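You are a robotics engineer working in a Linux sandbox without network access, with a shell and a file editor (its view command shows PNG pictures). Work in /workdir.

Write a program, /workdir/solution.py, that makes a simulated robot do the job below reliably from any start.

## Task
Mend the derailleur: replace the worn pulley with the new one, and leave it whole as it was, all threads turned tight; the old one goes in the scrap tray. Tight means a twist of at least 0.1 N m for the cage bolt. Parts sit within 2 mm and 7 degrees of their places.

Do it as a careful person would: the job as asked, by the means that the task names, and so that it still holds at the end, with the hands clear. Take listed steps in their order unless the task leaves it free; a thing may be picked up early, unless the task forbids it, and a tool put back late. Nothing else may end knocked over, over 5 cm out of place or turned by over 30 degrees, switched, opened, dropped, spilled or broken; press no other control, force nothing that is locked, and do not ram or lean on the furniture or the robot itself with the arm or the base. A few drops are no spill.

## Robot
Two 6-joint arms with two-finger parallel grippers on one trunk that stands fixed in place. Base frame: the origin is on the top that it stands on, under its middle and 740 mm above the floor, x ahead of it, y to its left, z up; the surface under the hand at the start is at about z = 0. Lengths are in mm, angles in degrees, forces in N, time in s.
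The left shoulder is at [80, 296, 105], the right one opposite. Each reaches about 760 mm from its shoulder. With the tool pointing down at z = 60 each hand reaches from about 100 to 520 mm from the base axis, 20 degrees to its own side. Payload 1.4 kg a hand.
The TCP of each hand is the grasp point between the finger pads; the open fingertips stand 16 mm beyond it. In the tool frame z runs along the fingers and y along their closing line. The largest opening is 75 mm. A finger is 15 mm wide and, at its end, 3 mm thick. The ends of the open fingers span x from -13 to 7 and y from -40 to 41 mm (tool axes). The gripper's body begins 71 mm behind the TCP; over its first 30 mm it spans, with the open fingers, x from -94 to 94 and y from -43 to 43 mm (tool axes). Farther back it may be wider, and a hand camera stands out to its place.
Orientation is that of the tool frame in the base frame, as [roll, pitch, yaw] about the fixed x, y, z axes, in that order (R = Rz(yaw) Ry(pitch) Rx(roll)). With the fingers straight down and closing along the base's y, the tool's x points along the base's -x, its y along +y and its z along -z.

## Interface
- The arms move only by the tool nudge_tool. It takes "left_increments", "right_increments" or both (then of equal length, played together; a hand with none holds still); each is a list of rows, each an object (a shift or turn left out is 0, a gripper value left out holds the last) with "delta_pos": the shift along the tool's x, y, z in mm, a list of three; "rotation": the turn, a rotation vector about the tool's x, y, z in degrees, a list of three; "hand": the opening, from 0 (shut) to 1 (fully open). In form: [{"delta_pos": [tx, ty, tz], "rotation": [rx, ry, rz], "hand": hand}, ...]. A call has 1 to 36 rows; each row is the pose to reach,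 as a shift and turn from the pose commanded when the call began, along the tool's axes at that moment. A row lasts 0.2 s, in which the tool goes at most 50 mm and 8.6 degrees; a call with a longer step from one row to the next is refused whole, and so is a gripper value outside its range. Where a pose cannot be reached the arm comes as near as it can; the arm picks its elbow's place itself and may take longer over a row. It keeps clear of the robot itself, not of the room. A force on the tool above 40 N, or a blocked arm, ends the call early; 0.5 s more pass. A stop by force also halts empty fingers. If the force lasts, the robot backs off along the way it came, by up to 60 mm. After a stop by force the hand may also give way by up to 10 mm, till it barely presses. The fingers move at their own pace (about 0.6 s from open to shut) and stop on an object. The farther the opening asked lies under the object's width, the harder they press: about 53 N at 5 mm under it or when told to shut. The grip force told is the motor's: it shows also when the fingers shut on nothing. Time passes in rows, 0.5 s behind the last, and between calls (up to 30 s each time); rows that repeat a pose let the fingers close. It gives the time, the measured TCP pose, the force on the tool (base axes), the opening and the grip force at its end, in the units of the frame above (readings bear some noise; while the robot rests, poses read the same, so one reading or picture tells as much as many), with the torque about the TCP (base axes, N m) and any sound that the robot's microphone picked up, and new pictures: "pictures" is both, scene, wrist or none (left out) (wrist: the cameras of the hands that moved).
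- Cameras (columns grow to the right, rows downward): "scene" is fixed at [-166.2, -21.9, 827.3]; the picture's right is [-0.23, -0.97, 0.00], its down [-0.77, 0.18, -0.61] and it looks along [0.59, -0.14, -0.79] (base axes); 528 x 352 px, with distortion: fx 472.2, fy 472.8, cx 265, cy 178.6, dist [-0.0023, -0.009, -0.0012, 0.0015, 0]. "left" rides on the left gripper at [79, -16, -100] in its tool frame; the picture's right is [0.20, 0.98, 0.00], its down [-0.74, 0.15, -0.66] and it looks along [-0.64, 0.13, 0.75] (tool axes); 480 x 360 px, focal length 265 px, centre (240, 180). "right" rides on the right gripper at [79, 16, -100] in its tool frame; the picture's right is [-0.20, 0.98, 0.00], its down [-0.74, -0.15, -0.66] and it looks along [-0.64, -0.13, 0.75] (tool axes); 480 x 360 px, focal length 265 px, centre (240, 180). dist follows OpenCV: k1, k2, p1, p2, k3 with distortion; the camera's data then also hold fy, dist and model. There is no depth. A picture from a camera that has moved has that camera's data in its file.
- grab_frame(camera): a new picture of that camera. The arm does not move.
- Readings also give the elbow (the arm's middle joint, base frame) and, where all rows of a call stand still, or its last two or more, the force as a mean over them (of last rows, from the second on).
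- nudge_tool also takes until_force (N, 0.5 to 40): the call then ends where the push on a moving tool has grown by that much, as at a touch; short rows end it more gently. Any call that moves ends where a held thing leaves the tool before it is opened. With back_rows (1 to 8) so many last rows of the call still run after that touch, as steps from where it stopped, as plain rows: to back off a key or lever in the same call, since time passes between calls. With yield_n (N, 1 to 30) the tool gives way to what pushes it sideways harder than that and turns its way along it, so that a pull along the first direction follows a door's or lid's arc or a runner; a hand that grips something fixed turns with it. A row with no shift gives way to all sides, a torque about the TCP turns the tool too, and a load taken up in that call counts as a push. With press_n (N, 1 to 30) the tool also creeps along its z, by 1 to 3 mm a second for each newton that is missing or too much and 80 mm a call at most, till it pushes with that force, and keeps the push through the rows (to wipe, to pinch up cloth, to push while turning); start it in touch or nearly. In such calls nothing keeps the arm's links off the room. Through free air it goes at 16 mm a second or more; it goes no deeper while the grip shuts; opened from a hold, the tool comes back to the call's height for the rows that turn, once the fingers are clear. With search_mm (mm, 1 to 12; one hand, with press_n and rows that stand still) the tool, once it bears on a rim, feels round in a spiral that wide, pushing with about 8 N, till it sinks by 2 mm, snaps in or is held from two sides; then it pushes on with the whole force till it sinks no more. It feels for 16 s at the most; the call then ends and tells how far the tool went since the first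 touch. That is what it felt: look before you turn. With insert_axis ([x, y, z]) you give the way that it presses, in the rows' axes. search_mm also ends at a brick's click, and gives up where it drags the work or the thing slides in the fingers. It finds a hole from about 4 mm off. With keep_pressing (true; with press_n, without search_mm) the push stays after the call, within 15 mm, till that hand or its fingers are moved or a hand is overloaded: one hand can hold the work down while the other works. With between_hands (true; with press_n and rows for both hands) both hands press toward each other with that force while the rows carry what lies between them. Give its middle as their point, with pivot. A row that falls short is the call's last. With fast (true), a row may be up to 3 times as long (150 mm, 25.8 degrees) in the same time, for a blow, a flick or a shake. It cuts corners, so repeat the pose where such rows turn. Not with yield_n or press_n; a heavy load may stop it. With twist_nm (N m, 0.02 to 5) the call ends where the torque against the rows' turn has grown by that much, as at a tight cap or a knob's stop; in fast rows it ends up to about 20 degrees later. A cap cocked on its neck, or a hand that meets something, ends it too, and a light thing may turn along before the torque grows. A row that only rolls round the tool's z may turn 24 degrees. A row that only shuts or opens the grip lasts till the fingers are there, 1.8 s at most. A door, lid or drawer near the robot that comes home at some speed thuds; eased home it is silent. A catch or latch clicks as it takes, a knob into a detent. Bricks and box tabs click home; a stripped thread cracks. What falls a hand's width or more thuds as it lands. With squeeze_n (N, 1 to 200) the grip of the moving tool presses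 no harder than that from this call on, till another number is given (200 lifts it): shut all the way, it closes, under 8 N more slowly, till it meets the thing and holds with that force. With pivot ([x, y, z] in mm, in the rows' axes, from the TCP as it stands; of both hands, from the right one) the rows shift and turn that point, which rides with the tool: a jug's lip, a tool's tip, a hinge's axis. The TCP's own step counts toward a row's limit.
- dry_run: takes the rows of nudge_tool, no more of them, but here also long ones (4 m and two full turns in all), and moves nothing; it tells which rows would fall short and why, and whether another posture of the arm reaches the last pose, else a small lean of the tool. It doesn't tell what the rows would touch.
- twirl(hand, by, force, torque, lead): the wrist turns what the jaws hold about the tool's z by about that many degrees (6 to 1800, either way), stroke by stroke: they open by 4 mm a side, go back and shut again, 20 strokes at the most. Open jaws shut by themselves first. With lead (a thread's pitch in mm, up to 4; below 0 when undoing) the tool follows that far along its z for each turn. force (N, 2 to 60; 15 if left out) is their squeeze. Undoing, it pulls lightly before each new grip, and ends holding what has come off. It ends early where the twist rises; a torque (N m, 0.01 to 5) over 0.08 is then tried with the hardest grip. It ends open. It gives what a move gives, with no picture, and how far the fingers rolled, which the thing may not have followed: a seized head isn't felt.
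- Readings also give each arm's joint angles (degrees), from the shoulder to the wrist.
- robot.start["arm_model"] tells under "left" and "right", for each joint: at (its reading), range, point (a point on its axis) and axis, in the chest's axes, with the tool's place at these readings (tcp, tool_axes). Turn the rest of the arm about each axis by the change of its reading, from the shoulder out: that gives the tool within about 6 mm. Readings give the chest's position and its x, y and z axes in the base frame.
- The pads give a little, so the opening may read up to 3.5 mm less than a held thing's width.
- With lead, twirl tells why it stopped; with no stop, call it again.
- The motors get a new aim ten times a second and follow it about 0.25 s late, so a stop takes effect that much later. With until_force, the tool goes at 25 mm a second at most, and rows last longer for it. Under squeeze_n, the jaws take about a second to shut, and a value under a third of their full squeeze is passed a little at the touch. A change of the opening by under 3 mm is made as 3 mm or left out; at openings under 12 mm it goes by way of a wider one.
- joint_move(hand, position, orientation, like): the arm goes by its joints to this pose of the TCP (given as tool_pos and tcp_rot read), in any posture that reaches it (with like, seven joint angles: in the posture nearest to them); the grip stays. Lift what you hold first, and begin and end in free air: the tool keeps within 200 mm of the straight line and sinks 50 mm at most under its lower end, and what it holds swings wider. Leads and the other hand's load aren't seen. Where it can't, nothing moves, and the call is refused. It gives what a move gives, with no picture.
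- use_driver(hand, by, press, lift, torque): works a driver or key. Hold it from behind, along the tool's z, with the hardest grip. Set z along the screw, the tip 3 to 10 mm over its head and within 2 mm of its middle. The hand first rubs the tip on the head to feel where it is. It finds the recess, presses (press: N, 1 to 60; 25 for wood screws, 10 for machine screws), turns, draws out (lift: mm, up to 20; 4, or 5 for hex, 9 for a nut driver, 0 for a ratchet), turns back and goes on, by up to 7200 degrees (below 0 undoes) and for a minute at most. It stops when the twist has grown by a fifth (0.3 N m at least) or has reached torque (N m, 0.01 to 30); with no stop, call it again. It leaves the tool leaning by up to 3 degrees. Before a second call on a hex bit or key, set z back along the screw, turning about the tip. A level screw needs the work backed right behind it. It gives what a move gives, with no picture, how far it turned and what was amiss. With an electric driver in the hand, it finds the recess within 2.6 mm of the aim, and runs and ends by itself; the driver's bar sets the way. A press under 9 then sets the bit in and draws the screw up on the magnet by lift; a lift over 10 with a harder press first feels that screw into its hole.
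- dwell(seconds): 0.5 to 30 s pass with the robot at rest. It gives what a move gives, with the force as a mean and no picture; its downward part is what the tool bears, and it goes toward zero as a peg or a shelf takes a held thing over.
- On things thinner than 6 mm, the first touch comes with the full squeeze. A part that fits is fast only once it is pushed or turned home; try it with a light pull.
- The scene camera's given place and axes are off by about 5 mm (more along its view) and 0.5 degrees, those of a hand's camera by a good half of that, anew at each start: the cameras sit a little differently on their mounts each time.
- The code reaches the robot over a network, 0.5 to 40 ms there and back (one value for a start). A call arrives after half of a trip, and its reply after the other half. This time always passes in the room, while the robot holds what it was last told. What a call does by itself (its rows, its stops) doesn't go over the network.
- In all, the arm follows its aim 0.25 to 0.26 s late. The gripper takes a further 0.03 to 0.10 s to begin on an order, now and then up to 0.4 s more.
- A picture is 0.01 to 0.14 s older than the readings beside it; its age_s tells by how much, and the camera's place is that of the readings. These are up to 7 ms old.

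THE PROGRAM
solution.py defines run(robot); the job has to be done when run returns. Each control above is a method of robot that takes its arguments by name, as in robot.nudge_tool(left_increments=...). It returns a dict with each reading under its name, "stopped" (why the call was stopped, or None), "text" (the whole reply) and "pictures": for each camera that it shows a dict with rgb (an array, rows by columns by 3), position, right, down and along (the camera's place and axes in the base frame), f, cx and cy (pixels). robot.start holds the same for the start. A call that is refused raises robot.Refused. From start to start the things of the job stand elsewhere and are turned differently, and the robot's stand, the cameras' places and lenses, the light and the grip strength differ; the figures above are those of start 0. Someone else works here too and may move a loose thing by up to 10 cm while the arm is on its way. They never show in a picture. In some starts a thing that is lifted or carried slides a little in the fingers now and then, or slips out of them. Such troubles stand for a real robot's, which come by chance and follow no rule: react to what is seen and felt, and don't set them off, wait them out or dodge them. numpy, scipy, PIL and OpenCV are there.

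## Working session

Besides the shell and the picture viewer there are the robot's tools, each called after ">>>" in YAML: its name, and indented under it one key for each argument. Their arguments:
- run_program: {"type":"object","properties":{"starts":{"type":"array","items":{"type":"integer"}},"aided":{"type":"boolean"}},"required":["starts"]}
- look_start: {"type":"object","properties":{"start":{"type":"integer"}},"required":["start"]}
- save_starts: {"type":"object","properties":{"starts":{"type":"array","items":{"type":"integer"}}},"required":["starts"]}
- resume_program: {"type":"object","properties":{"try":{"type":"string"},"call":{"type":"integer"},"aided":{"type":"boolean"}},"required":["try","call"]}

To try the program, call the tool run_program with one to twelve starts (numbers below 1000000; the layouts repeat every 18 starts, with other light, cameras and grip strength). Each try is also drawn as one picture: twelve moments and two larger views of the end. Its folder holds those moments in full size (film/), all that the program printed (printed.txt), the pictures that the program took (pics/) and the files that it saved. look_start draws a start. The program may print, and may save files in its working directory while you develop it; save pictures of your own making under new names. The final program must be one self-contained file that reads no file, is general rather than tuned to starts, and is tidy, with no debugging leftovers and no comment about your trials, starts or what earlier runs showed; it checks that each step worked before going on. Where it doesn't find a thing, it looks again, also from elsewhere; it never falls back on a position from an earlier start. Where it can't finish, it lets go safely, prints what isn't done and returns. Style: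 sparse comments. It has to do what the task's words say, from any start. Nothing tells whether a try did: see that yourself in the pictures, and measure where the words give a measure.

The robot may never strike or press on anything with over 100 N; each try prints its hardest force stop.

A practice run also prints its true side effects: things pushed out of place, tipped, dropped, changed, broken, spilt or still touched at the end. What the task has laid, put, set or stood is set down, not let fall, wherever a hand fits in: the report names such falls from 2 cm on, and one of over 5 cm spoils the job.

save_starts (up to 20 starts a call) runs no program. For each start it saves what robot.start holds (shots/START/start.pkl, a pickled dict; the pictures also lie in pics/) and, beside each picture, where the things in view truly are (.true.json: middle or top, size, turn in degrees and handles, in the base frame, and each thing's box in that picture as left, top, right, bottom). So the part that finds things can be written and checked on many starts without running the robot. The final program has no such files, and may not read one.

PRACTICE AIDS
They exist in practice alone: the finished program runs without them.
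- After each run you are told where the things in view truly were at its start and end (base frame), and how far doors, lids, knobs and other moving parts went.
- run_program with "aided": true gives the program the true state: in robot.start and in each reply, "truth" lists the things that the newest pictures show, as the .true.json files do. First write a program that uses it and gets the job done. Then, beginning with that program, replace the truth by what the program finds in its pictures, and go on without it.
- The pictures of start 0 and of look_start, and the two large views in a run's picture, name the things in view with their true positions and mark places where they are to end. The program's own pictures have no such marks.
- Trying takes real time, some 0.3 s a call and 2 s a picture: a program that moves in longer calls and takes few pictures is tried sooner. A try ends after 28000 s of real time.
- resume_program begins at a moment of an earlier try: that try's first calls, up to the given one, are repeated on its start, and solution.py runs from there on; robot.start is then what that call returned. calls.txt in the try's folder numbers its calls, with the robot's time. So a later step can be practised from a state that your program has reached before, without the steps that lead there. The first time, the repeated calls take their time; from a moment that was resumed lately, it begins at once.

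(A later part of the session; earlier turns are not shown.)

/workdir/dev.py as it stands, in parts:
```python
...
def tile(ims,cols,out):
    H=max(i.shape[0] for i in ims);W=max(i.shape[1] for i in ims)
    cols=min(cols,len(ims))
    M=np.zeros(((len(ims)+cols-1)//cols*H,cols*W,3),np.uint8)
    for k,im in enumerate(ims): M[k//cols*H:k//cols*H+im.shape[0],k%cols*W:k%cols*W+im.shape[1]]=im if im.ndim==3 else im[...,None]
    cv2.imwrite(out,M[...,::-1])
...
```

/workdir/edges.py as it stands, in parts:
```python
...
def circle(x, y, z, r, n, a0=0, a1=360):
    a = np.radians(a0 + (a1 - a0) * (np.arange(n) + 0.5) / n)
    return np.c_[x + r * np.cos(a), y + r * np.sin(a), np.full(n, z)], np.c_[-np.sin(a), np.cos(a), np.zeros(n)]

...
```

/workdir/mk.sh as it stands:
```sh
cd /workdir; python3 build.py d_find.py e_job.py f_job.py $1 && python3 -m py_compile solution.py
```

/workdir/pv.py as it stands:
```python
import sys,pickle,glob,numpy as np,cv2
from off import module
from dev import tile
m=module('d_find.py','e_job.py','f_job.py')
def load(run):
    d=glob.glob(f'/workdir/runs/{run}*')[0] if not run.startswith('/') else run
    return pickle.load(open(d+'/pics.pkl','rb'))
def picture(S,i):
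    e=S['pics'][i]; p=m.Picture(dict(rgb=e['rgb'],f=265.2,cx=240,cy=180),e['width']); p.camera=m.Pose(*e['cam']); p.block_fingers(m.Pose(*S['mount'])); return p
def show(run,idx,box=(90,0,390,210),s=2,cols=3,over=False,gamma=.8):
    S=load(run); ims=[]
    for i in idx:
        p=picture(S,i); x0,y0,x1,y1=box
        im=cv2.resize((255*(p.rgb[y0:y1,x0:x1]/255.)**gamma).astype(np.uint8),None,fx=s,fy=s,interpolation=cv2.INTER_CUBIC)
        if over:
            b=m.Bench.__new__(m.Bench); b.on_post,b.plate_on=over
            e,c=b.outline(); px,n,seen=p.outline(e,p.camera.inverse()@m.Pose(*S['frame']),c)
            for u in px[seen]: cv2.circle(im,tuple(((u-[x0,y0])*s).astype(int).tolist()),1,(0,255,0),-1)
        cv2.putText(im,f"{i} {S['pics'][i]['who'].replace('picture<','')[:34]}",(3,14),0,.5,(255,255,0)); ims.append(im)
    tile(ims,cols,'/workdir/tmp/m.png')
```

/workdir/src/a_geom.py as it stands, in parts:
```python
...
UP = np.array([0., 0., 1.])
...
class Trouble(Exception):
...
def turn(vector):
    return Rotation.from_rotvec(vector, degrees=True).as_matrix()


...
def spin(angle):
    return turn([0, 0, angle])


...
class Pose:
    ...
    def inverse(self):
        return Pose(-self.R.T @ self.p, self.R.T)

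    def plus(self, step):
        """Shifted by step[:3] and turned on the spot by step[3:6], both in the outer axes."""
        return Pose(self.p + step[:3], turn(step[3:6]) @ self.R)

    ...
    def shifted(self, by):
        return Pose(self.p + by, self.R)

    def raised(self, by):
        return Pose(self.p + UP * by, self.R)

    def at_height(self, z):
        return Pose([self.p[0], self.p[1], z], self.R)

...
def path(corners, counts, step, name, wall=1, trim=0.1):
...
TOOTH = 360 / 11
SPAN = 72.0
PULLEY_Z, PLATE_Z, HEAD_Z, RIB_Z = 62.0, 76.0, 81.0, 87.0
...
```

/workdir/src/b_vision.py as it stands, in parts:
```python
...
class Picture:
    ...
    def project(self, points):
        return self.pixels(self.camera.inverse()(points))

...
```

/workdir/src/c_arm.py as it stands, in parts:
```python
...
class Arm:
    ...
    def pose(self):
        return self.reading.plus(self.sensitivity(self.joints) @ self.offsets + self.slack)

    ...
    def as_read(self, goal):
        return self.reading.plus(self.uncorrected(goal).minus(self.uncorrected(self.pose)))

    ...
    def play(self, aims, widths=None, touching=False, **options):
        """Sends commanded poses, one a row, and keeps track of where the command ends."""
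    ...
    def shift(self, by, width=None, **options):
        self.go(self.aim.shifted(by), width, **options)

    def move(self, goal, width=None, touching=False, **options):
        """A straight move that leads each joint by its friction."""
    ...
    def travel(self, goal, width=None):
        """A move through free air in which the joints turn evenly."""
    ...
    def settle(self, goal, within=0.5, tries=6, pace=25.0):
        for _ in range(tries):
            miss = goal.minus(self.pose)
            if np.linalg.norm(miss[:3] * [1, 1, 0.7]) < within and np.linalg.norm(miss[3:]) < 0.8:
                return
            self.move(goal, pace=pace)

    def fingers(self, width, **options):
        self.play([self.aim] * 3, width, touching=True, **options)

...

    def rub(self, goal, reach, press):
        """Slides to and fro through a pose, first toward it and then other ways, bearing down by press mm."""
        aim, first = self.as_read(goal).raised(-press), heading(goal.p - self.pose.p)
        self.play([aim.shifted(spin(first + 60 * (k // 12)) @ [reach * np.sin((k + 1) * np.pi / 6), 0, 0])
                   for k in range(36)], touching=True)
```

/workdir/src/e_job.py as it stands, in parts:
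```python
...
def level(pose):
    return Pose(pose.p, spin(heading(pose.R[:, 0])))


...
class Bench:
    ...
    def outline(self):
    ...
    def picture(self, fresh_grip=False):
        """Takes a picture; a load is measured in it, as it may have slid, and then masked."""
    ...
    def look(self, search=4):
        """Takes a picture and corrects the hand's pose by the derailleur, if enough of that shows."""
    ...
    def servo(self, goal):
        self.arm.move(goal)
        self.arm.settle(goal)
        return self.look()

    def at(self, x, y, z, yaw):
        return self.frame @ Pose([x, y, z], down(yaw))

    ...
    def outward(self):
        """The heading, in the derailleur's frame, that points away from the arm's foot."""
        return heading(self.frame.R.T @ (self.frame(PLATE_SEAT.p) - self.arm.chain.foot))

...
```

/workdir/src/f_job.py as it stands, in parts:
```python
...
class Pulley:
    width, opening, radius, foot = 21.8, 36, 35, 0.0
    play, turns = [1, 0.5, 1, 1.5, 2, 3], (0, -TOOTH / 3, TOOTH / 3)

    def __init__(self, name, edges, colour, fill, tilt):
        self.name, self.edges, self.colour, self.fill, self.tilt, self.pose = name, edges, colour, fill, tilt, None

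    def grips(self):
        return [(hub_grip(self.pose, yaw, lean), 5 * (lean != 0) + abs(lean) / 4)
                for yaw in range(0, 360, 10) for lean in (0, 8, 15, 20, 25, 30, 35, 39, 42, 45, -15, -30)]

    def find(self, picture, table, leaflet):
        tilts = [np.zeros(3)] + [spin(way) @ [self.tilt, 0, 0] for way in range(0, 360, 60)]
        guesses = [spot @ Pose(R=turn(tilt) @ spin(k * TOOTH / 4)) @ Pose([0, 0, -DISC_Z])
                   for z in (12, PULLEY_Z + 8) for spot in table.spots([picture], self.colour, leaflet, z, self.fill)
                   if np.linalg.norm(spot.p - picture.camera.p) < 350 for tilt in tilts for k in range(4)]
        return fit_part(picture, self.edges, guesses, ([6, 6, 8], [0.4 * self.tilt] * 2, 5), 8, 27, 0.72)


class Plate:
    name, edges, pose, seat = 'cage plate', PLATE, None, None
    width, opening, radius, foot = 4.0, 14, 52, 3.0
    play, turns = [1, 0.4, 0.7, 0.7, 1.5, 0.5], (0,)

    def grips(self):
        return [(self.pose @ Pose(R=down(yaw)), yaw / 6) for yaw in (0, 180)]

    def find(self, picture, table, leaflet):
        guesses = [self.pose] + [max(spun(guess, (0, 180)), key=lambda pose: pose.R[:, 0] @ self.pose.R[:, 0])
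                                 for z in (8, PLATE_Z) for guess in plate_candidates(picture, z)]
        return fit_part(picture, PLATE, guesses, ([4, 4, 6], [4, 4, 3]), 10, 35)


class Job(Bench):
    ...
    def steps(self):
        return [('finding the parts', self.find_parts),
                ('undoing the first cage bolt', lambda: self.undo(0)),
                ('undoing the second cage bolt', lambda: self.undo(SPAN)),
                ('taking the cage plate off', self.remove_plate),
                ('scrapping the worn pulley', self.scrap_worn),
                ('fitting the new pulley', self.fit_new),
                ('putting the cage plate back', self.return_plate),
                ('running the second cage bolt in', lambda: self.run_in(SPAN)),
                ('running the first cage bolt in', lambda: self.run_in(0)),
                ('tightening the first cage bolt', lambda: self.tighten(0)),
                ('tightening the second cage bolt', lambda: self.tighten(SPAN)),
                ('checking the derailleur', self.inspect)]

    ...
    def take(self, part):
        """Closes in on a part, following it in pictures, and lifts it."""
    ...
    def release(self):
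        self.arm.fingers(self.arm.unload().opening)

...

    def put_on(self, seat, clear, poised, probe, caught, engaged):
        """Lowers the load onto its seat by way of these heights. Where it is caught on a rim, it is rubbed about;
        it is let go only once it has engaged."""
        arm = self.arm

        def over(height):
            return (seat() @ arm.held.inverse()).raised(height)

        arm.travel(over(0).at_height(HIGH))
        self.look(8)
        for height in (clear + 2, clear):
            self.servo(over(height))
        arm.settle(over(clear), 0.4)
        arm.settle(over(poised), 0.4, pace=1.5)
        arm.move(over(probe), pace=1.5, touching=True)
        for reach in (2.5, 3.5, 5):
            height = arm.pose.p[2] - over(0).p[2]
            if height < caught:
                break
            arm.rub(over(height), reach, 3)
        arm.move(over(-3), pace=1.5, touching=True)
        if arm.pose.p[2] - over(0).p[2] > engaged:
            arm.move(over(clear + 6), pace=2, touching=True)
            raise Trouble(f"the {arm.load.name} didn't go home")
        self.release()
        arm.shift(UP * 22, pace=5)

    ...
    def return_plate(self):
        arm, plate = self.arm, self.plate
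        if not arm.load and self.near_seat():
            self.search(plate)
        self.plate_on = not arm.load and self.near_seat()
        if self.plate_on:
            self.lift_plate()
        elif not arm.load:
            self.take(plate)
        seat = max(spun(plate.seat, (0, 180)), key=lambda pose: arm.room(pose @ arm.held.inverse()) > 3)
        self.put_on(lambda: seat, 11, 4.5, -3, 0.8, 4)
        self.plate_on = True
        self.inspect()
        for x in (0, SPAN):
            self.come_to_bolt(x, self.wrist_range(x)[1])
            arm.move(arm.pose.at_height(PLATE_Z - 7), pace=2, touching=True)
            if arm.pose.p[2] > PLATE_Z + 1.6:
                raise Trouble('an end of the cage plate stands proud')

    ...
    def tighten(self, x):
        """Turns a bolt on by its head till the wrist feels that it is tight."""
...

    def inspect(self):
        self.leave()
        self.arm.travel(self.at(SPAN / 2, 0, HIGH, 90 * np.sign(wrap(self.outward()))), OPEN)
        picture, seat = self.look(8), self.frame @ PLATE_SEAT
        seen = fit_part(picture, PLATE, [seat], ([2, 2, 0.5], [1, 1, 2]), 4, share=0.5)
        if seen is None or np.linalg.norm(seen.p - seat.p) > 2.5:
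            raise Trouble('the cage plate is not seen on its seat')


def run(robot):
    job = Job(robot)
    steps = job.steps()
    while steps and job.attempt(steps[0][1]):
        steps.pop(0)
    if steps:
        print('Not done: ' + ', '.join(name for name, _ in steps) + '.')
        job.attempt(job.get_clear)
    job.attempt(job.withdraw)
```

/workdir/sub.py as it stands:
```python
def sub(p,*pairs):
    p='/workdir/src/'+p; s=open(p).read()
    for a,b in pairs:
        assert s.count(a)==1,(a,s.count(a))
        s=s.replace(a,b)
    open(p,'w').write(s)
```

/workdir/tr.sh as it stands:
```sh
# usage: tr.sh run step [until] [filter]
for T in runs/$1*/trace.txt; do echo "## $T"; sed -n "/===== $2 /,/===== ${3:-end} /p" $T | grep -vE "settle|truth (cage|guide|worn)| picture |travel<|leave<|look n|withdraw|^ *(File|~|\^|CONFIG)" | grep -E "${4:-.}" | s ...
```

>>> resume_program:
  try: "034_start2"
  call: 315
  aided: true

```text
start 2: the program ran to its end; ended at 1126 s after 284 calls; force stops 0; side effects: none; picture: runs/036_start2/film.png
truly, at the start (base frame, mm): guide pulley middle [270.0, -273.0, 67.0], turned -45.0 degrees; new pulley middle [421.0, -321.0, 13.0], turned 100.0 degrees; cage plate middle [296.0, -298.0, 80.0], turned -45.0 degrees; cage bolt middle [270.0, -273.0, 75.0], turned -45.0 degrees; cage bolt middle [321.0, -324.0, 75.0], turned -45.0 degrees; worn pulley middle [321.0, -324.0, 67.0], turned -45.0 degrees; scrap tray top [154.0, -100.0, 4.0], turned -45.0 degrees; derailleur parts board middle [523.0, -426.0, 26.0], turned -15.0 degrees; hex driver middle [601.0, -406.0, 84.0], turned -15.0 degrees; derailleur leaflet middle [568.0, -86.0, 133.0], turned -48.0 degrees; scrap tray middle [154.0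, -100.0, 13.0], turned -45.0 degrees
truly, at the end (base frame, mm): guide pulley middle [271.0, -273.0, 67.0], turned -41.0 degrees; new pulley middle [321.0, -323.0, 67.0], turned 64.0 degrees; cage plate middle [289.0, -412.0, 7.0], turned -30.0 degrees; cage bolt middle [257.0, -393.0, 7.0], turned 97.0 degrees; cage bolt middle [320.0, -430.0, 7.0], turned 76.0 degrees; worn pulley middle [163.0, -96.0, 9.0], turned 36.0 degrees; scrap tray top [154.0, -100.0, 4.0], turned -45.0 degrees; derailleur parts board middle [523.0, -426.0, 26.0], turned -15.0 degrees; scrap tray middle [154.0, -100.0, 13.0], turned -45.0 degrees; hex driver middle [601.0, -406.0, 84.0], turned -15.0 degrees; derailleur leaflet middle [568.0, -86.0, 133.0], turned -48.0 degrees
A [10.3 10.4 10.5  9. ] 22.4
B [6.6] 22.4
C [9.9 9.5 9.4 9.5 9.4] 22.4
D [6.5] 22.4
A [10.1 10.1 10.   7.3] 22.2
B [9.7 9.6 9.8 9.9 9.8] 22.2
C [5.9] 22.2
D [9.9 9.5 9.2 9.4 9.2] 22.2
A [12.4 12.9 13.  12.8 13. ] 22.2
B [6.7] 22.2
C [7.] 22.2
D [ 9.8  9.3 -0.2] 22.2
A [9.9 6.2] 22.2
B [9.7 9.5 9.6 9.7 9.6] 22.0
C [9.7 9.5 9.4 9.3 9.4] 22.0
D [9.5 8.8] 22.0
A [10.   9.9  9.8  9.8  9.9] 22.0
B [9.6 9.5 9.6 9.7 9.5] 22.0
C [10.1  9.9 10.   9.9  9.9] 22.0
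D [ 9.6 -0.4] 22.0
A [9.7 9.6 9.5 6.5] 22.0
B [9.9 9.8 9.8 5.3] 21.8
C [7.1] 21.8
D [10.1 -0.7] 21.8
ran through
```

```bash
cd /workdir; grep -E "trial 3 |PRINT D|take " runs/036_start2/trace.txt | sed 's/Mz [-0-9.]* //; s/  */ /g; s/\[ /[/g' | cut -c1-330 | grep -v settle | head -50
```

```text
316 426s move<leave<approach<take 2 [70.4 -1. 110.5 -0.1 0.2 49.7] F [-0.3, 0.6, -0.7] w 60.4 
318 428s travel<approach<take<trial 3 [59.8 -11.8 179.1 5.6 -5.6 41.4] F [-0.1, -0.4, -0.8] w 60.4 
326 434s move<take<trial 3 [72.4 0.5 80.8 -0.5 0.8 43.8] F [0.3, -0.1, 0.2] w 36.4 
337 442s fingers<grip_and_lift<take<trial 3 [71.5 -0.1 69.5 -0.8 0.5 43.6] F [-0.7, -0.4, 2.3] w 22.4 
340 446s move<leave<take<trial 3 [72. 0.7 109.7 -1.3 1. 43.7] F [0.4, 0.1, -0.6] w 22.4 
PRINT D [6.5] 22.4
425 634s trial 3 [71.3 -1.4 79.6 0.6 -1.7 50.1] F [1.7, 0.3, 6.7] w 22.2 ['the right tool went since the first touch: [-0.4, -0.3, -0.2]']
426 651s trial 3 [71.7 -2. 79.3 1.5 -1.9 51.2] F [0.1, 0.8, 6.3] w 22.2 ['the right tool went since the first touch: [-0.3, -0.4, -0.1]']
427 668s trial 3 [71.6 -3.2 79.5 2.1 -2. 50.1] F [1.5, 0.5, 4.9] w 22.2 ['the right tool went since the first touch: [-0.3, -0.3, -0.1]']
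428 684s trial 3 [71.1 -2.6 79.2 2.6 -2.6 50.1] F [1.9, -0.1, 7.0] w 22.2 ['the right tool went since the first touch: [-0.3, -0.1, -0.1]']
PRINT D [9.9 9.5 9.2 9.4 9.2] 22.2
460 758s trial 3 [71.6 -1.7 79.4 0.7 -1.3 52. ] F [0.6, 1.1, 5.6] w 22.2 ['the right tool went since the first touch: [-0.3, -0.4, -0.2]']
461 766s trial 3 [72.2 -0.5 69.8 -1.1 -0.7 52.2] F [-0.2, 0.2, 0.3] w 22.2 stopped in row 3 (right hand): it sank and bears again, or is held from two sides; the commanded pose is now the measured one ['the right tool went since the first touch: [1.7, 0.3, -10.2]']
PRINT D [9.8 9.3 -0.2] 22.2
498 880s trial 3 [71.1 -1.2 79. 1. -0.4 51.7] F [-0.6, -0.7, 5.2] w 22.0 ['the right tool went since the first touch: [-0.4, -0.3, -0.2]']
PRINT D [9.5 8.8] 22.0
538 1015s trial 3 [71.8 0.1 69.8 -1.5 0.5 51.4] F [-0.1, -0.7, -0.8] w 22.0 stopped in row 3 (right hand): it sank and bears again, or is held from two sides; the commanded pose is now the measured one ['the right tool went since the first touch: [0.6, -1.0, -10.9]']
PRINT D [9.6 -0.4] 22.0
580 1108s trial 3 [71.9 -0. 69.5 -1.6 1.2 53. ] F [-0.1, -0.1, 0.1] w 21.8 stopped in row 3 (right hand): it sank and bears again, or is held from two sides; the commanded pose is now the measured one ['the right tool went since the first touch: [0.8, -0.7, -11.0]']
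PRINT D [10.1 -0.7] 21.8
596 1122s fingers<release<put_on<trial 3 [71.7 -0.3 69.2 -0.7 0.7 53.2] F [0.0, -0.9, 1.4] w 35.8 
```

```bash
cd /workdir; cat > config.py <<'E'
state='034_start2/step6.pkl'; force=True
last=6
def trial(job,g):
    np=g['np']; Pose=g['Pose']; say=g['say']; spin=g['spin']; level=g['level']; heading=g['heading']; turn=g['turn']
    arm=job.arm; job.on_post=None; job.take(job.new)
    post=job.frame(g['POST'].p)
    def over(h): return (Pose(post,level(arm.pose@arm.held).R)@arm.held.inverse()).raised(h)
    def H(): return arm.pose.p[2]-over(0).p[2]
    def ready():
        arm.travel(job.at(72,0,105,job.outward())); job.look(8); job.servo(over(19)); job.servo(over(17))
    ready()
    def wobble(goal,lean,reach,press,phase):
        aim=arm.as_read(goal).raised(-press); aims=[]
        for k in range(36):
            a=min(1,(k+1)/4,(35-k)/8); u=spin(phase+k*30)@[a,0,0]
            R=turn(lean*np.cross([0,0,1],u)); c=aim.p-[0,0,7]
            aims.append(Pose(c+R@[0,0,7]+reach*u,R@aim.R))
        arm.play(aims,touching=True)
    def dither(goal,reach,press,phase):
        aim=arm.as_read(goal).raised(-press)
        arm.play([(aim@Pose(R=spin(7*(0,1,0,-1)[(k+1)%4]))).shifted(spin(phase+60*(k//12))@[reach*np.sin((k+1)*np.pi/6),0,0]) for k in range(36)],touching=True)
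    rng=np.random.default_rng(2)
    for n in range(30):
        off=spin(rng.uniform(0,360))@[1.0,0,0]; kind='EGHIF'[n%5]
        arm.settle(over(17).shifted(off),0.4); arm.move(over(7).shifted(off),pace=1.5,touching=True)
        hs=[H()]
        if kind=='F':
            if 9<H()<11.3:
                job.release(); arm.shift(np.array([0,0,22.]),pace=5); arm.fingers(60); job.look()
                z=[t['centre'][2] for t in g['STATE']['truth'] if t['name']=='new pulley']
                g['print']('F',np.round(hs,1),z); job.take(job.new); ready()
            else: arm.move(over(20),pace=3,touching=True); job.look()
            continue
        for k in range(3):
            if H()<8.7: break
            goal=over(H()).shifted(off)
            if kind=='E': wobble(goal,5,0,4,k*50)
            if kind=='G': wobble(goal,5,3,4,k*50)
            if kind=='I': wobble(goal,5,-3,4,k*50)
            if kind=='H': dither(goal,4,3,k*30)
            hs.append(H())
        g['print'](kind,np.round(hs,1),round(arm.width,1))
        arm.move(over(20),pace=3,touching=True); job.look()
    job.put_on(lambda: Pose(post, level(arm.pose @ arm.held).R), 17, 17, 8, 9, 2)
instead={6:trial}
E
```

```text
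(no output)
```

>>> resume_program:
  try: "034_start2"
  call: 315
  aided: true

```text
start 2: the program ran to its end; ended at 929 s after 454 calls; force stops 0; side effects: none; picture: runs/037_start2/film.png
truly, at the start (base frame, mm): guide pulley middle [270.0, -273.0, 67.0], turned -45.0 degrees; new pulley middle [421.0, -321.0, 13.0], turned 100.0 degrees; cage plate middle [296.0, -298.0, 80.0], turned -45.0 degrees; cage bolt middle [270.0, -273.0, 75.0], turned -45.0 degrees; cage bolt middle [321.0, -324.0, 75.0], turned -45.0 degrees; worn pulley middle [321.0, -324.0, 67.0], turned -45.0 degrees; scrap tray top [154.0, -100.0, 4.0], turned -45.0 degrees; derailleur parts board middle [523.0, -426.0, 26.0], turned -15.0 degrees; hex driver middle [601.0, -406.0, 84.0], turned -15.0 degrees; derailleur leaflet middle [568.0, -86.0, 133.0], turned -48.0 degrees; scrap tray middle [154.0, -100.0, 13.0], turned -45.0 degrees
truly, at the end (base frame, mm): guide pulley middle [271.0, -273.0, 67.0], turned -41.0 degrees; new pulley middle [321.0, -323.0, 67.0], turned 56.0 degrees; cage plate middle [289.0, -412.0, 7.0], turned -30.0 degrees; cage bolt middle [257.0, -393.0, 7.0], turned 97.0 degrees; cage bolt middle [320.0, -430.0, 7.0], turned 76.0 degrees; worn pulley middle [163.0, -96.0, 9.0], turned 36.0 degrees; scrap tray top [154.0, -100.0, 4.0], turned -45.0 degrees; derailleur parts board middle [523.0, -426.0, 26.0], turned -15.0 degrees; scrap tray middle [154.0, -100.0, 13.0], turned -45.0 degrees; hex driver middle [601.0, -406.0, 84.0], turned -15.0 degrees; derailleur leaflet middle [568.0, -86.0, 133.0], turned -48.0 degrees
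E [9.8 5.7] 22.4
G [9.6 6.4] 22.4
H [7.9] 22.4
I [10.1  6.8] 22.4
F [10.2] [67.0]
E [9.7 6.3] 21.8
G [10.4  7.3] 21.6
H [9.  6.8] 21.0
I [7.8] 21.0
F [9.7] [67.0]
E [10.1  5.8] 20.8
G [10.  6.] 20.8
H [9.6 6.8] 20.8
I [10.4  7.1] 20.8
F [10.2] [76.0]
E [10.7  7.2] 20.8
G [7.2] 20.8
H [6.5] 20.8
I [10.   6.4] 20.8
F [10.5] [67.0]
E [9.7 5.6] 22.0
G [10.1  5.9] 22.0
H [6.9] 22.0
I [5.7] 22.0
F [9.9] [67.0]
E [7.4] 22.2
G [9.9 6. ] 22.2
H [7.6] 22.2
I [8.4] 22.2
ran through
```

```bash
cd /workdir; cat > config.py <<'E'
state='034_start2/step6.pkl'; force=True
last=6
def trial(job,g):
    np=g['np']; Pose=g['Pose']; say=g['say']; spin=g['spin']; level=g['level']; heading=g['heading']; turn=g['turn']
    arm=job.arm; job.take(job.plate); seat=job.plate.seat
    def over(h,off=np.zeros(6)): return (seat.plus(off)@arm.held.inverse()).raised(h)
    def H(): return arm.pose.p[2]-over(0).p[2]
    arm.travel(over(0).at_height(105)); job.look(8); job.servo(over(13)); job.servo(over(11))
    def wobble(goal,lean,twist,reach,press,phase):
        aim=arm.as_read(goal).raised(-press); aims=[]
        for k in range(36):
            a=min(1,(k+1)/4,(35-k)/8); u=spin(phase+k*30)@[a,0,0]
            aims.append((aim@Pose(R=turn([lean[0]*u[1],lean[1]*u[0],twist*a*np.sin(k*1.4)]))).shifted(reach*(aim.R@u)))
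        arm.play(aims,touching=True)
    rng=np.random.default_rng(2)
    for n in range(25):
        off=np.r_[spin(rng.uniform(0,360))@[1.0,0,0],0,0,rng.choice([-.7,.7])]; kind='ABCDE'[n%5]
        arm.settle(over(11,off),0.4); arm.settle(over(4.5,off),0.4,3,pace=1.5); arm.move(over(-3,off),pace=1.5,touching=True)
        hs=[H()]
        for k in range(3):
            if H()<0.7: break
            goal=over(H(),off)
            if kind=='A': arm.rub(goal,(2.5,3.5,5)[k],3)
            if kind=='B': wobble(goal,(5,2),0,3,4,k*50)
            if kind=='C': wobble(goal,(0,0),2.5,3,4,k*50)
            if kind=='D': wobble(goal,(5,2),2,3,4,k*50)
            if kind=='E': wobble(goal,(5,5),0,3,4,k*50)
            arm.move(over(-3,off),pace=1.5,touching=True)
            hs.append(H())
        job.picture(); T=g['STATE']['truth']
        g['print'](kind,np.round(hs,1),round(arm.width,1),[(t['centre'][2],t['tilt']) for t in T if t['name']=='cage plate'])
        arm.move(over(14),pace=2,touching=True); job.look()
    job.return_plate()
instead={6:trial}
E
```

```text
(no output)
```

>>> resume_program:
  try: "034_start2"
  call: 315
  aided: true

```text
start 2: the program ran to its end; ended at 1133 s after 474 calls; force stops 0; side effects: none; picture: runs/038_start2/film.png
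truly, at the start (base frame, mm): guide pulley middle [270.0, -273.0, 67.0], turned -45.0 degrees; new pulley middle [421.0, -321.0, 13.0], turned 100.0 degrees; cage plate middle [296.0, -298.0, 80.0], turned -45.0 degrees; cage bolt middle [270.0, -273.0, 75.0], turned -45.0 degrees; cage bolt middle [321.0, -324.0, 75.0], turned -45.0 degrees; worn pulley middle [321.0, -324.0, 67.0], turned -45.0 degrees; scrap tray top [154.0, -100.0, 4.0], turned -45.0 degrees; derailleur parts board middle [523.0, -426.0, 26.0], turned -15.0 degrees; hex driver middle [601.0, -406.0, 84.0], turned -15.0 degrees; derailleur leaflet middle [568.0, -86.0, 133.0], turned -48.0 degrees; scrap tray middle [154.0, -100.0, 13.0], turned -45.0 degrees
truly, at the end (base frame, mm): guide pulley middle [270.0, -273.0, 67.0], turned -44.0 degrees; new pulley middle [321.0, -324.0, 67.0], turned 46.0 degrees; cage plate middle [296.0, -298.0, 80.0], turned -46.0 degrees; cage bolt middle [270.0, -273.0, 79.0], turned 4.0 degrees; cage bolt middle [321.0, -324.0, 79.0], turned 29.0 degrees; worn pulley middle [163.0, -96.0, 9.0], turned 36.0 degrees; scrap tray top [154.0, -100.0, 4.0], turned -45.0 degrees; derailleur parts board middle [523.0, -426.0, 26.0], turned -15.0 degrees; scrap tray middle [154.0, -100.0, 13.0], turned -45.0 degrees; hex driver middle [601.0, -406.0, 84.0], turned -15.0 degrees; derailleur leaflet middle [568.0, -86.0, 133.0], turned -48.0 degrees
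A [3.  0.5] 4.0 [(81.0, 1)]
B [2.7 1.7 1.7 1.8] 4.0 [(82.0, 2)]
C [0.6] 4.0 [(81.0, 1)]
D [4.1 1.1 0.9 1. ] 4.0 [(81.0, 2)]
E [3.1 0. ] 4.0 [(80.0, 1)]
A [2.3 0.1] 4.0 [(80.0, 0)]
B [3.2 2.2 2.3 0.3] 4.0 [(80.0, 1)]
C [2.8 0.2] 4.0 [(80.0, 0)]
D [0.7 0.3] 4.0 [(80.0, 1)]
E [0.7 0.4] 4.0 [(81.0, 1)]
A [1.9 0.5] 4.0 [(81.0, 1)]
B [1.5 1.2 1.  1.3] 4.0 [(81.0, 2)]
C [3.4 0.8 0.4] 4.0 [(81.0, 1)]
D [3.6 0.7] 4.0 [(81.0, 1)]
E [0.7 0.5] 4.0 [(81.0, 1)]
A [0.9 0.6] 4.0 [(81.0, 1)]
B [3.7 0.9 0.5] 4.0 [(81.0, 1)]
C [2.8 0.4] 4.0 [(81.0, 1)]
D [3.  0.3] 4.0 [(81.0, 1)]
E [2.5 2.4 2.5 2.3] 4.0 [(82.0, 1)]
A [2.7 0.5] 4.0 [(81.0, 1)]
B [2.6 0.6] 4.0 [(81.0, 1)]
C [0.2] 4.0 [(80.0, 0)]
D [3.1 0.4] 4.0 [(81.0, 1)]
E [3.  2.6 2.6 3. ] 4.0 [(83.0, 1)]
Setback: the cage plate is not seen on its seat.
Setback: the hand can't get at the cage plate.
Setback: the hand can't get at the cage plate.
Setback: the hand can't get at the cage plate.
Setback: the hand can't get at the cage plate.
Setback: the hand can't get at the cage plate.
Setback: the hand can't get at the cage plate.
FAILED in putting the cage plate back call 788 Trouble('gave up')
```

```bash
cd /workdir; awk '/PRINT E \[3.  2.6/{f=1} f' runs/038_start2/trace.txt | grep -vE "truth (guide|worn|new)|travel<|leave<|withdraw|settle<servo" | sed 's/go<move<//; s/<return_plate//; s/<trial//; s/Mz [-0-9.]* //; s/  */ /g; s/\[ /[/g' | cut -c1-140 | head -70; grep -E "in hand" runs/038_start2/trace.txt | awk 'NR%6==1'
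```

```text
PRINT E [3. 2.6 2.6 3. ] 4.0 [(83.0, 1)]
694 1044s move 10 [36. 0.6 89.9 -0.1 1. -0.8] F [-1.9, 0.0, -1.4] w 4.0 
695 picture 57 picture<look
 truth cage plate [36.8 0. 93. ] -46.0 1
 truth cage bolt [0.7 2.1 88. ] 3.0 1
 truth cage bolt [72.8 0.7 87. ] 29.0 1
 fit_part n 31 1.0 plate in hand [-0.9 0.4 1. ] axis [2. -0.2] 179.0
 look n 42 0.66 corr [0.4 -0.2 -0. 0.1 0.1 -0.2] at [36. 0.3 89.8 -0.2 1. -0.9]
697 picture 58 picture<look<put_on
 truth cage plate [36.8 0. 107. ] -46.0 1
 truth cage bolt [0.7 2.1 102. ] 3.0 1
 truth cage bolt [72.8 0.7 101. ] 29.0 1
 fit_part n 31 1.0 plate in hand [-0.9 0.5 1. ] axis [1.6 -0.2] 179.0
 look n 40 0.65 corr [0.6 0.5 -0.4 0. 0.1 0.1] at [35.9 0.3 103.4 -0.4 1.1 -0.8]
698 1046s move<servo<put_on 1 [34.8 -0.4 89.4 -0.2 0.9 -0.4] F [1.6, -0.1, 0.4] w 4.0 
699 picture 59 picture<look<servo<put_on
 truth cage plate [36.1 -0.7 93. ] -45.0 1
 truth cage bolt [0. 0. 88.] 4.0 1
 truth cage bolt [72.1 0. 87. ] 30.0 1
 fit_part n 30 0.97 plate in hand [-0.8 0.5 0.9] axis [1.8 -0.1] 179.0
 look n 42 0.65 corr [-0.1 -0.4 -0.1 0.1 0.1 -0.1] at [35. -0.8 89.4 -0.2 1. -0.5]
700 1047s move<servo<put_on 1 [35.3 -0.6 87.3 0.1 1.1 -0.6] F [-1.7, 1.2, -1.4] w 4.0 
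701 picture 60 picture<look<servo<put_on
 truth cage plate [35.4 0. 91. ] -45.0 1
 truth cage bolt [0. 1.4 86. ] 4.0 1
 truth cage bolt [72.1 1.4 85. ] 30.0 1
 fit_part n 30 0.97 plate in hand [-0.9 0.4 1. ] axis [2. -0.1] 179.0
 look n 43 0.68 corr [0.3 0.1 0.2 -0. 0.1 0. ] at [35.3 -0. 87.6 0. 1. -0.5]
702 1049s move<settle<put_on 6 [34.5 -0.3 81. 0. 1. -0.4] F [-0.6, 0.5, 1.0] w 4.0 
703 1050s move<settle<put_on 1 [34.8 -0.6 80.6 -0.1 1. -0.4] F [-1.0, 0.2, -0.7] w 4.0 
704 1050s move<settle<put_on 1 [35.2 0.4 80.6 -0.1 1.1 -0.4] F [-0.3, -0.9, -0.9] w 4.0 
705 1051s move<settle<put_on 1 [35.9 0.1 81.4 0. 0.9 -0.7] F [2.7, -1.0, 0.2] w 4.0 
706 1052s move<settle<put_on 1 [35.3 0.5 81.1 0. 0.9 -0.5] F [0.3, -1.1, 0.6] w 4.0 
707 1052s move<settle<put_on 1 [34.9 -0.3 81.1 0. 1. -0.6] F [0.6, 0.2, 0.5] w 4.0 
708 1054s move<put_on 6 [35.6 -0. 77.3 0.1 0.8 -0.6] F [-0.9, -0.1, 4.5] w 4.0 
709 1062s rub<put_on 36 [36.1 0.5 77.2 0. 0.6 -0.6] F [1.0, -0.1, 1.6] w 4.0 
710 1063s move<put_on 2 [36.3 0.3 76.9 0. 0.7 -0.7] F [-0.5, 0.5, 4.6] w 4.0 
711 1064s fingers<release<put_on 3 [36.2 0.6 76.6 0.2 0.7 -0.7] F [0.7, 0.1, 4.1] w 14.0 
712 1066s shift<put_on 5 [34.8 -1. 92. -0.3 1.5 -0.7] F [-0.7, 1.2, -1.0] w 14.0 
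715 picture 61 picture<look<inspect
 truth cage plate [36.1 0.7 80. ] -46.0 0
 truth cage bolt [0. 0. 79.] 4.0 0
 truth cage bolt [72.1 0. 79. ] 29.0 0
 look n 75 0.58 corr [0.4 0.2 0. -0. -0.2 0. ] at [35.1 -0.7 105.1 0.6 0.2 89.8]
 fit_part n 22 0.46 plate None
PRINT Setback: the cage plate is not seen on its seat.
716 1071s fingers<get_clear 3 [35. -0.8 105. 0.6 0.3 89.8] F [0.1, -0.2, -0.8] w 75.0 
 plan [37.2 0.5 76.5] axis [-0.3 -0. ] yaw -0.2
719 picture 62 picture<approach<take
 fit_part n 62 0.97 plate [37.3 0.6 73.4] axis [-1.3 -0.5] yaw -1.2
 plan None
721 picture 63 picture<look<views<search<approach<take
 look n 119 0.73 corr [0.2 0.1 0.3 -0.2 -0.1 0.1] at [37.7 -18.2 151.5 0.9 -0.3 46.1]
 fit_part n 34 0.68 plate None
723 picture 64 picture<look<views<search<approach<take
 look n 77 0.66 corr [0.7 0.4 0.1 0. -0.2 0.2] at [-7.7 -62.9 155.4 0.4 0.1 46.6]
 fit_part n 17 0.37 plate None
725 picture 65 picture<look<views<search<approach<take
 look n 120 0.79 corr [0. -0.4 -0.5 -0. -0.1 0.2] at [-52.2 33. 150.6 0.4 -0.3 73.2]
 fit_part n 39 0.81 plate [38.4 1. 72.4] axis [-1.5 -1.3] yaw -1.1
 plan None
727 picture 66 picture<look<views<search<approach<take
 look n 111 0.68 corr [0.3 0.1 -0.1 -0.1 -0.1 0.2] at [36.3 -18.1 150.2 0.2 -0.1 46.6]
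 fit_part n 31 0.62 plate None
729 picture 67 picture<look<views<search<approach<take
 look n 80 0.7 corr [0.2 0.3 -0.2 -0. -0.2 0.3] at [-7.7 -63.8 156. 0.3 -0.1 46.8]
 fit_part n 21 0.49 plate None
731 picture 68 picture<look<views<search<approach<take
 look n 130 0.87 corr [-0.6 -1.5 -0.4 0.2 -0.1 0.4] at [17.1 61.6 149.4 4.9 -2.5 61.7]
 fit_part n 52 0.98 plate [37.1 0.3 73.3] axis [-1.3 0.7] yaw -0.4
      fit_part n 30 0.97 plate in hand [-0.8  0.2  0.4] axis [ 1.  -0.1] 179.5
      fit_part n 26 0.84 plate in hand [-1.   0.1  0.7] axis [ 1.7 -0.4] 179.5
      fit_part n 31 0.97 plate in hand [-1.1  0.2  1.1] axis [ 2.6 -0.3] 179.4
      fit_part n 25 0.81 plate in hand [-0.8  0.1  0.8] axis [ 2.  -0.4] 179.7
      fit_part n 27 0.87 plate in hand [-0.9  0.3  0.8] axis [ 2.1 -0.3] 179.3
      fit_part n 26 0.84 plate in hand [-0.8  0.2  0.9] axis [ 2.3 -0.3] 179.3
      fit_part n 27 0.87 plate in hand [-0.9  0.3  0.8] axis [ 2.1 -0.2] 179.3
      fit_part n 24 0.77 plate in hand [-0.9  0.2  0.9] axis [ 2.2 -0.3] 179.4
      fit_part n 30 0.97 plate in hand [-0.8  0.3  0.9] axis [ 2.4 -0.2] 179.2
      fit_part n 31 1.0 plate in hand [-0.9  0.5  1. ] axis [ 1.6 -0.2] 179.0
```

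```bash
cd /workdir; cat > tmp/a6.py <<'E'
import sys; sys.path.insert(0,'/workdir')
from pv import *
ims=[]
for run,i in [('038',61),('038',68),('033_start12',74),('032_start0',-1)]:
    S=load(run); p=picture(S,i); F=m.Pose(*S['frame']); s=4
    c=p.project(F([36,0,76])); x0=int(np.clip(c[0]-110,0,260)); y0=int(np.clip(c[1]-55,0,250))
    im=cv2.resize((255*(p.rgb[y0:y0+110,x0:x0+220]/255.)**.9).astype(np.uint8),None,fx=s,fy=s,interpolation=cv2.INTER_CUBIC)
    px,n,seen=p.outline(m.PLATE,p.camera.inverse()@F@m.PLATE_SEAT)
    for u in px[seen]: cv2.circle(im,tuple(((u-[x0,y0])*s).astype(int).tolist()),1,(0,255,0),-1)
    ims.append(im)
tile(ims,2,'/workdir/tmp/m.png')
E
python3 tmp/a6.py
```

```text
(no output)
```

View /workdir/tmp/m.png

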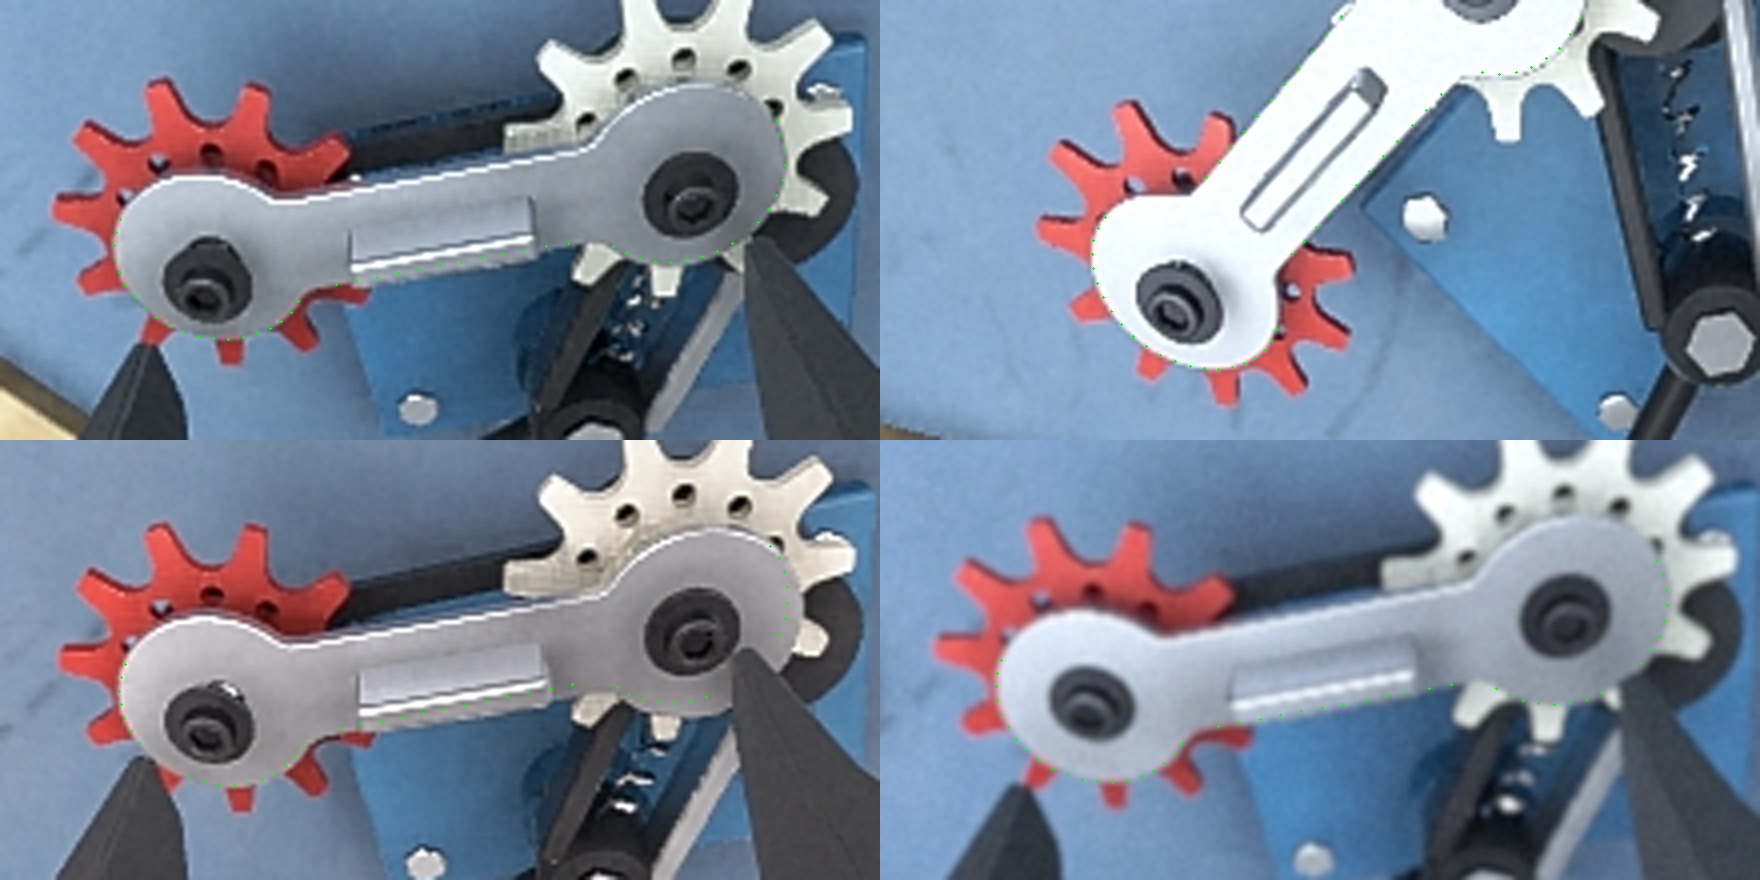

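```bash
cd /workdir; python3 - <<'E'
from sub import sub
s=open('src/c_arm.py').read()
a=s.index("    def rub(self")
s=s[:a]+'''    def wiggle(self, goal, reach, lean):
        """Circles about a pose while bearing down, twisting to and fro and leaning the way it goes."""
        aim, aims = self.as_read(goal).raised(-4), []
        for k in range(36):
            swell = min(1, (k + 1) / 4, (35 - k) / 8)
            way = swell * spin(30 * k + 100 * reach)[:, 0]
            aims.append(aim.plus(np.r_[reach * way, lean * np.cross(UP, way) + UP * 2.5 * swell * np.sin(1.4 * k)]))
        self.play(aims, touching=True)
'''
open('src/c_arm.py','w').write(s)
s=open('src/f_job.py').read()
a=s.index("    def inspect(self):"); b=s.index("def run(robot):")
s=s[:a].rstrip()+'\n\n\n'+s[b:]
open('src/f_job.py','w').write(s)
sub('f_job.py',
("""lambda: self.tighten(SPAN)),
                ('checking the derailleur', self.inspect)]""","""lambda: self.tighten(SPAN))]"""),
("""        self.inspect()
""",""),
("""            if arm.pose.p[2] > PLATE_Z + 1.6:
                raise Trouble('an end of the cage plate stands proud')""","""            if not -2.2 < arm.pose.p[2] - PLATE_Z < 1.6:
                raise Trouble("an end of the cage plate isn't felt on its seat")"""),
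('''    def put_on(self, seat, clear, poised, probe, caught, engaged):
        """Lowers the load onto its seat by way of these heights. Where it is caught on a rim, it is rubbed about;
        it is let go only once it has engaged."""
        arm = self.arm
''','''    def put_on(self, seat):
        """Lowers the load onto its seat. Where it is caught on a rim, it is wiggled; it is let go once it has engaged."""
        arm, part = self.arm, self.arm.load
'''),
("""        for height in (clear + 2, clear):
            self.servo(over(height))
        arm.settle(over(clear), 0.4)
        arm.settle(over(poised), 0.4, pace=1.5)
        arm.move(over(probe), pace=1.5, touching=True)
        for reach in (2.5, 3.5, 5):
            height = arm.pose.p[2] - over(0).p[2]
            if height < caught:
                break
            arm.rub(over(height), reach, 3)
        arm.move(over(-3), pace=1.5, touching=True)
        if arm.pose.p[2] - over(0).p[2] > engaged:
            arm.move(over(clear + 6), pace=2, touching=True)
            raise Trouble(f"the {arm.load.name} didn't go home")
""","""        for height in (part.clear + 2, part.clear):
            self.servo(over(height))
        arm.settle(over(part.clear), 0.4)
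        arm.settle(over(part.poised), 0.4, pace=1.5)
        for reach in (3, 4, 2.5, 5):
            arm.move(over(part.caught - 3), pace=1.5, touching=True)
            height = arm.pose.p[2] - over(0).p[2]
            if height < part.caught:
                break
            arm.wiggle(over(height), reach, part.wobble)
        arm.move(over(-3), pace=1.5, touching=True)
        if arm.pose.p[2] - over(0).p[2] > part.engaged:
            arm.move(over(part.clear + 6), pace=2, touching=True)
            raise Trouble(f"the {part.name} didn't go home")
"""),
("level(arm.pose @ arm.held).R), 17, 17, 8, 9, 2)","level(arm.pose @ arm.held).R))"),
("self.put_on(lambda: seat, 11, 4.5, -3, 0.8, 4)","self.put_on(lambda: seat)"),
("""    play, turns = [1, 0.5, 1, 1.5, 2, 3], (0, -TOOTH / 3, TOOTH / 3)
""","""    play, turns = [1, 0.5, 1, 1.5, 2, 3], (0, -TOOTH / 3, TOOTH / 3)
    clear, poised, caught, engaged, wobble = 17, 17, 8.7, 2.5, 5
"""),
("""    play, turns = [1, 0.4, 0.7, 0.7, 1.5, 0.5], (0,)
""","""    play, turns = [1, 0.4, 0.5, 0.7, 0.8, 0.5], (0,)
    clear, poised, caught, engaged, wobble = 11, 4.5, 0.7, 4, 0
"""),
)
E
: > config.py; sh mk.sh z_dev.py
```

```text
(no output)
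```

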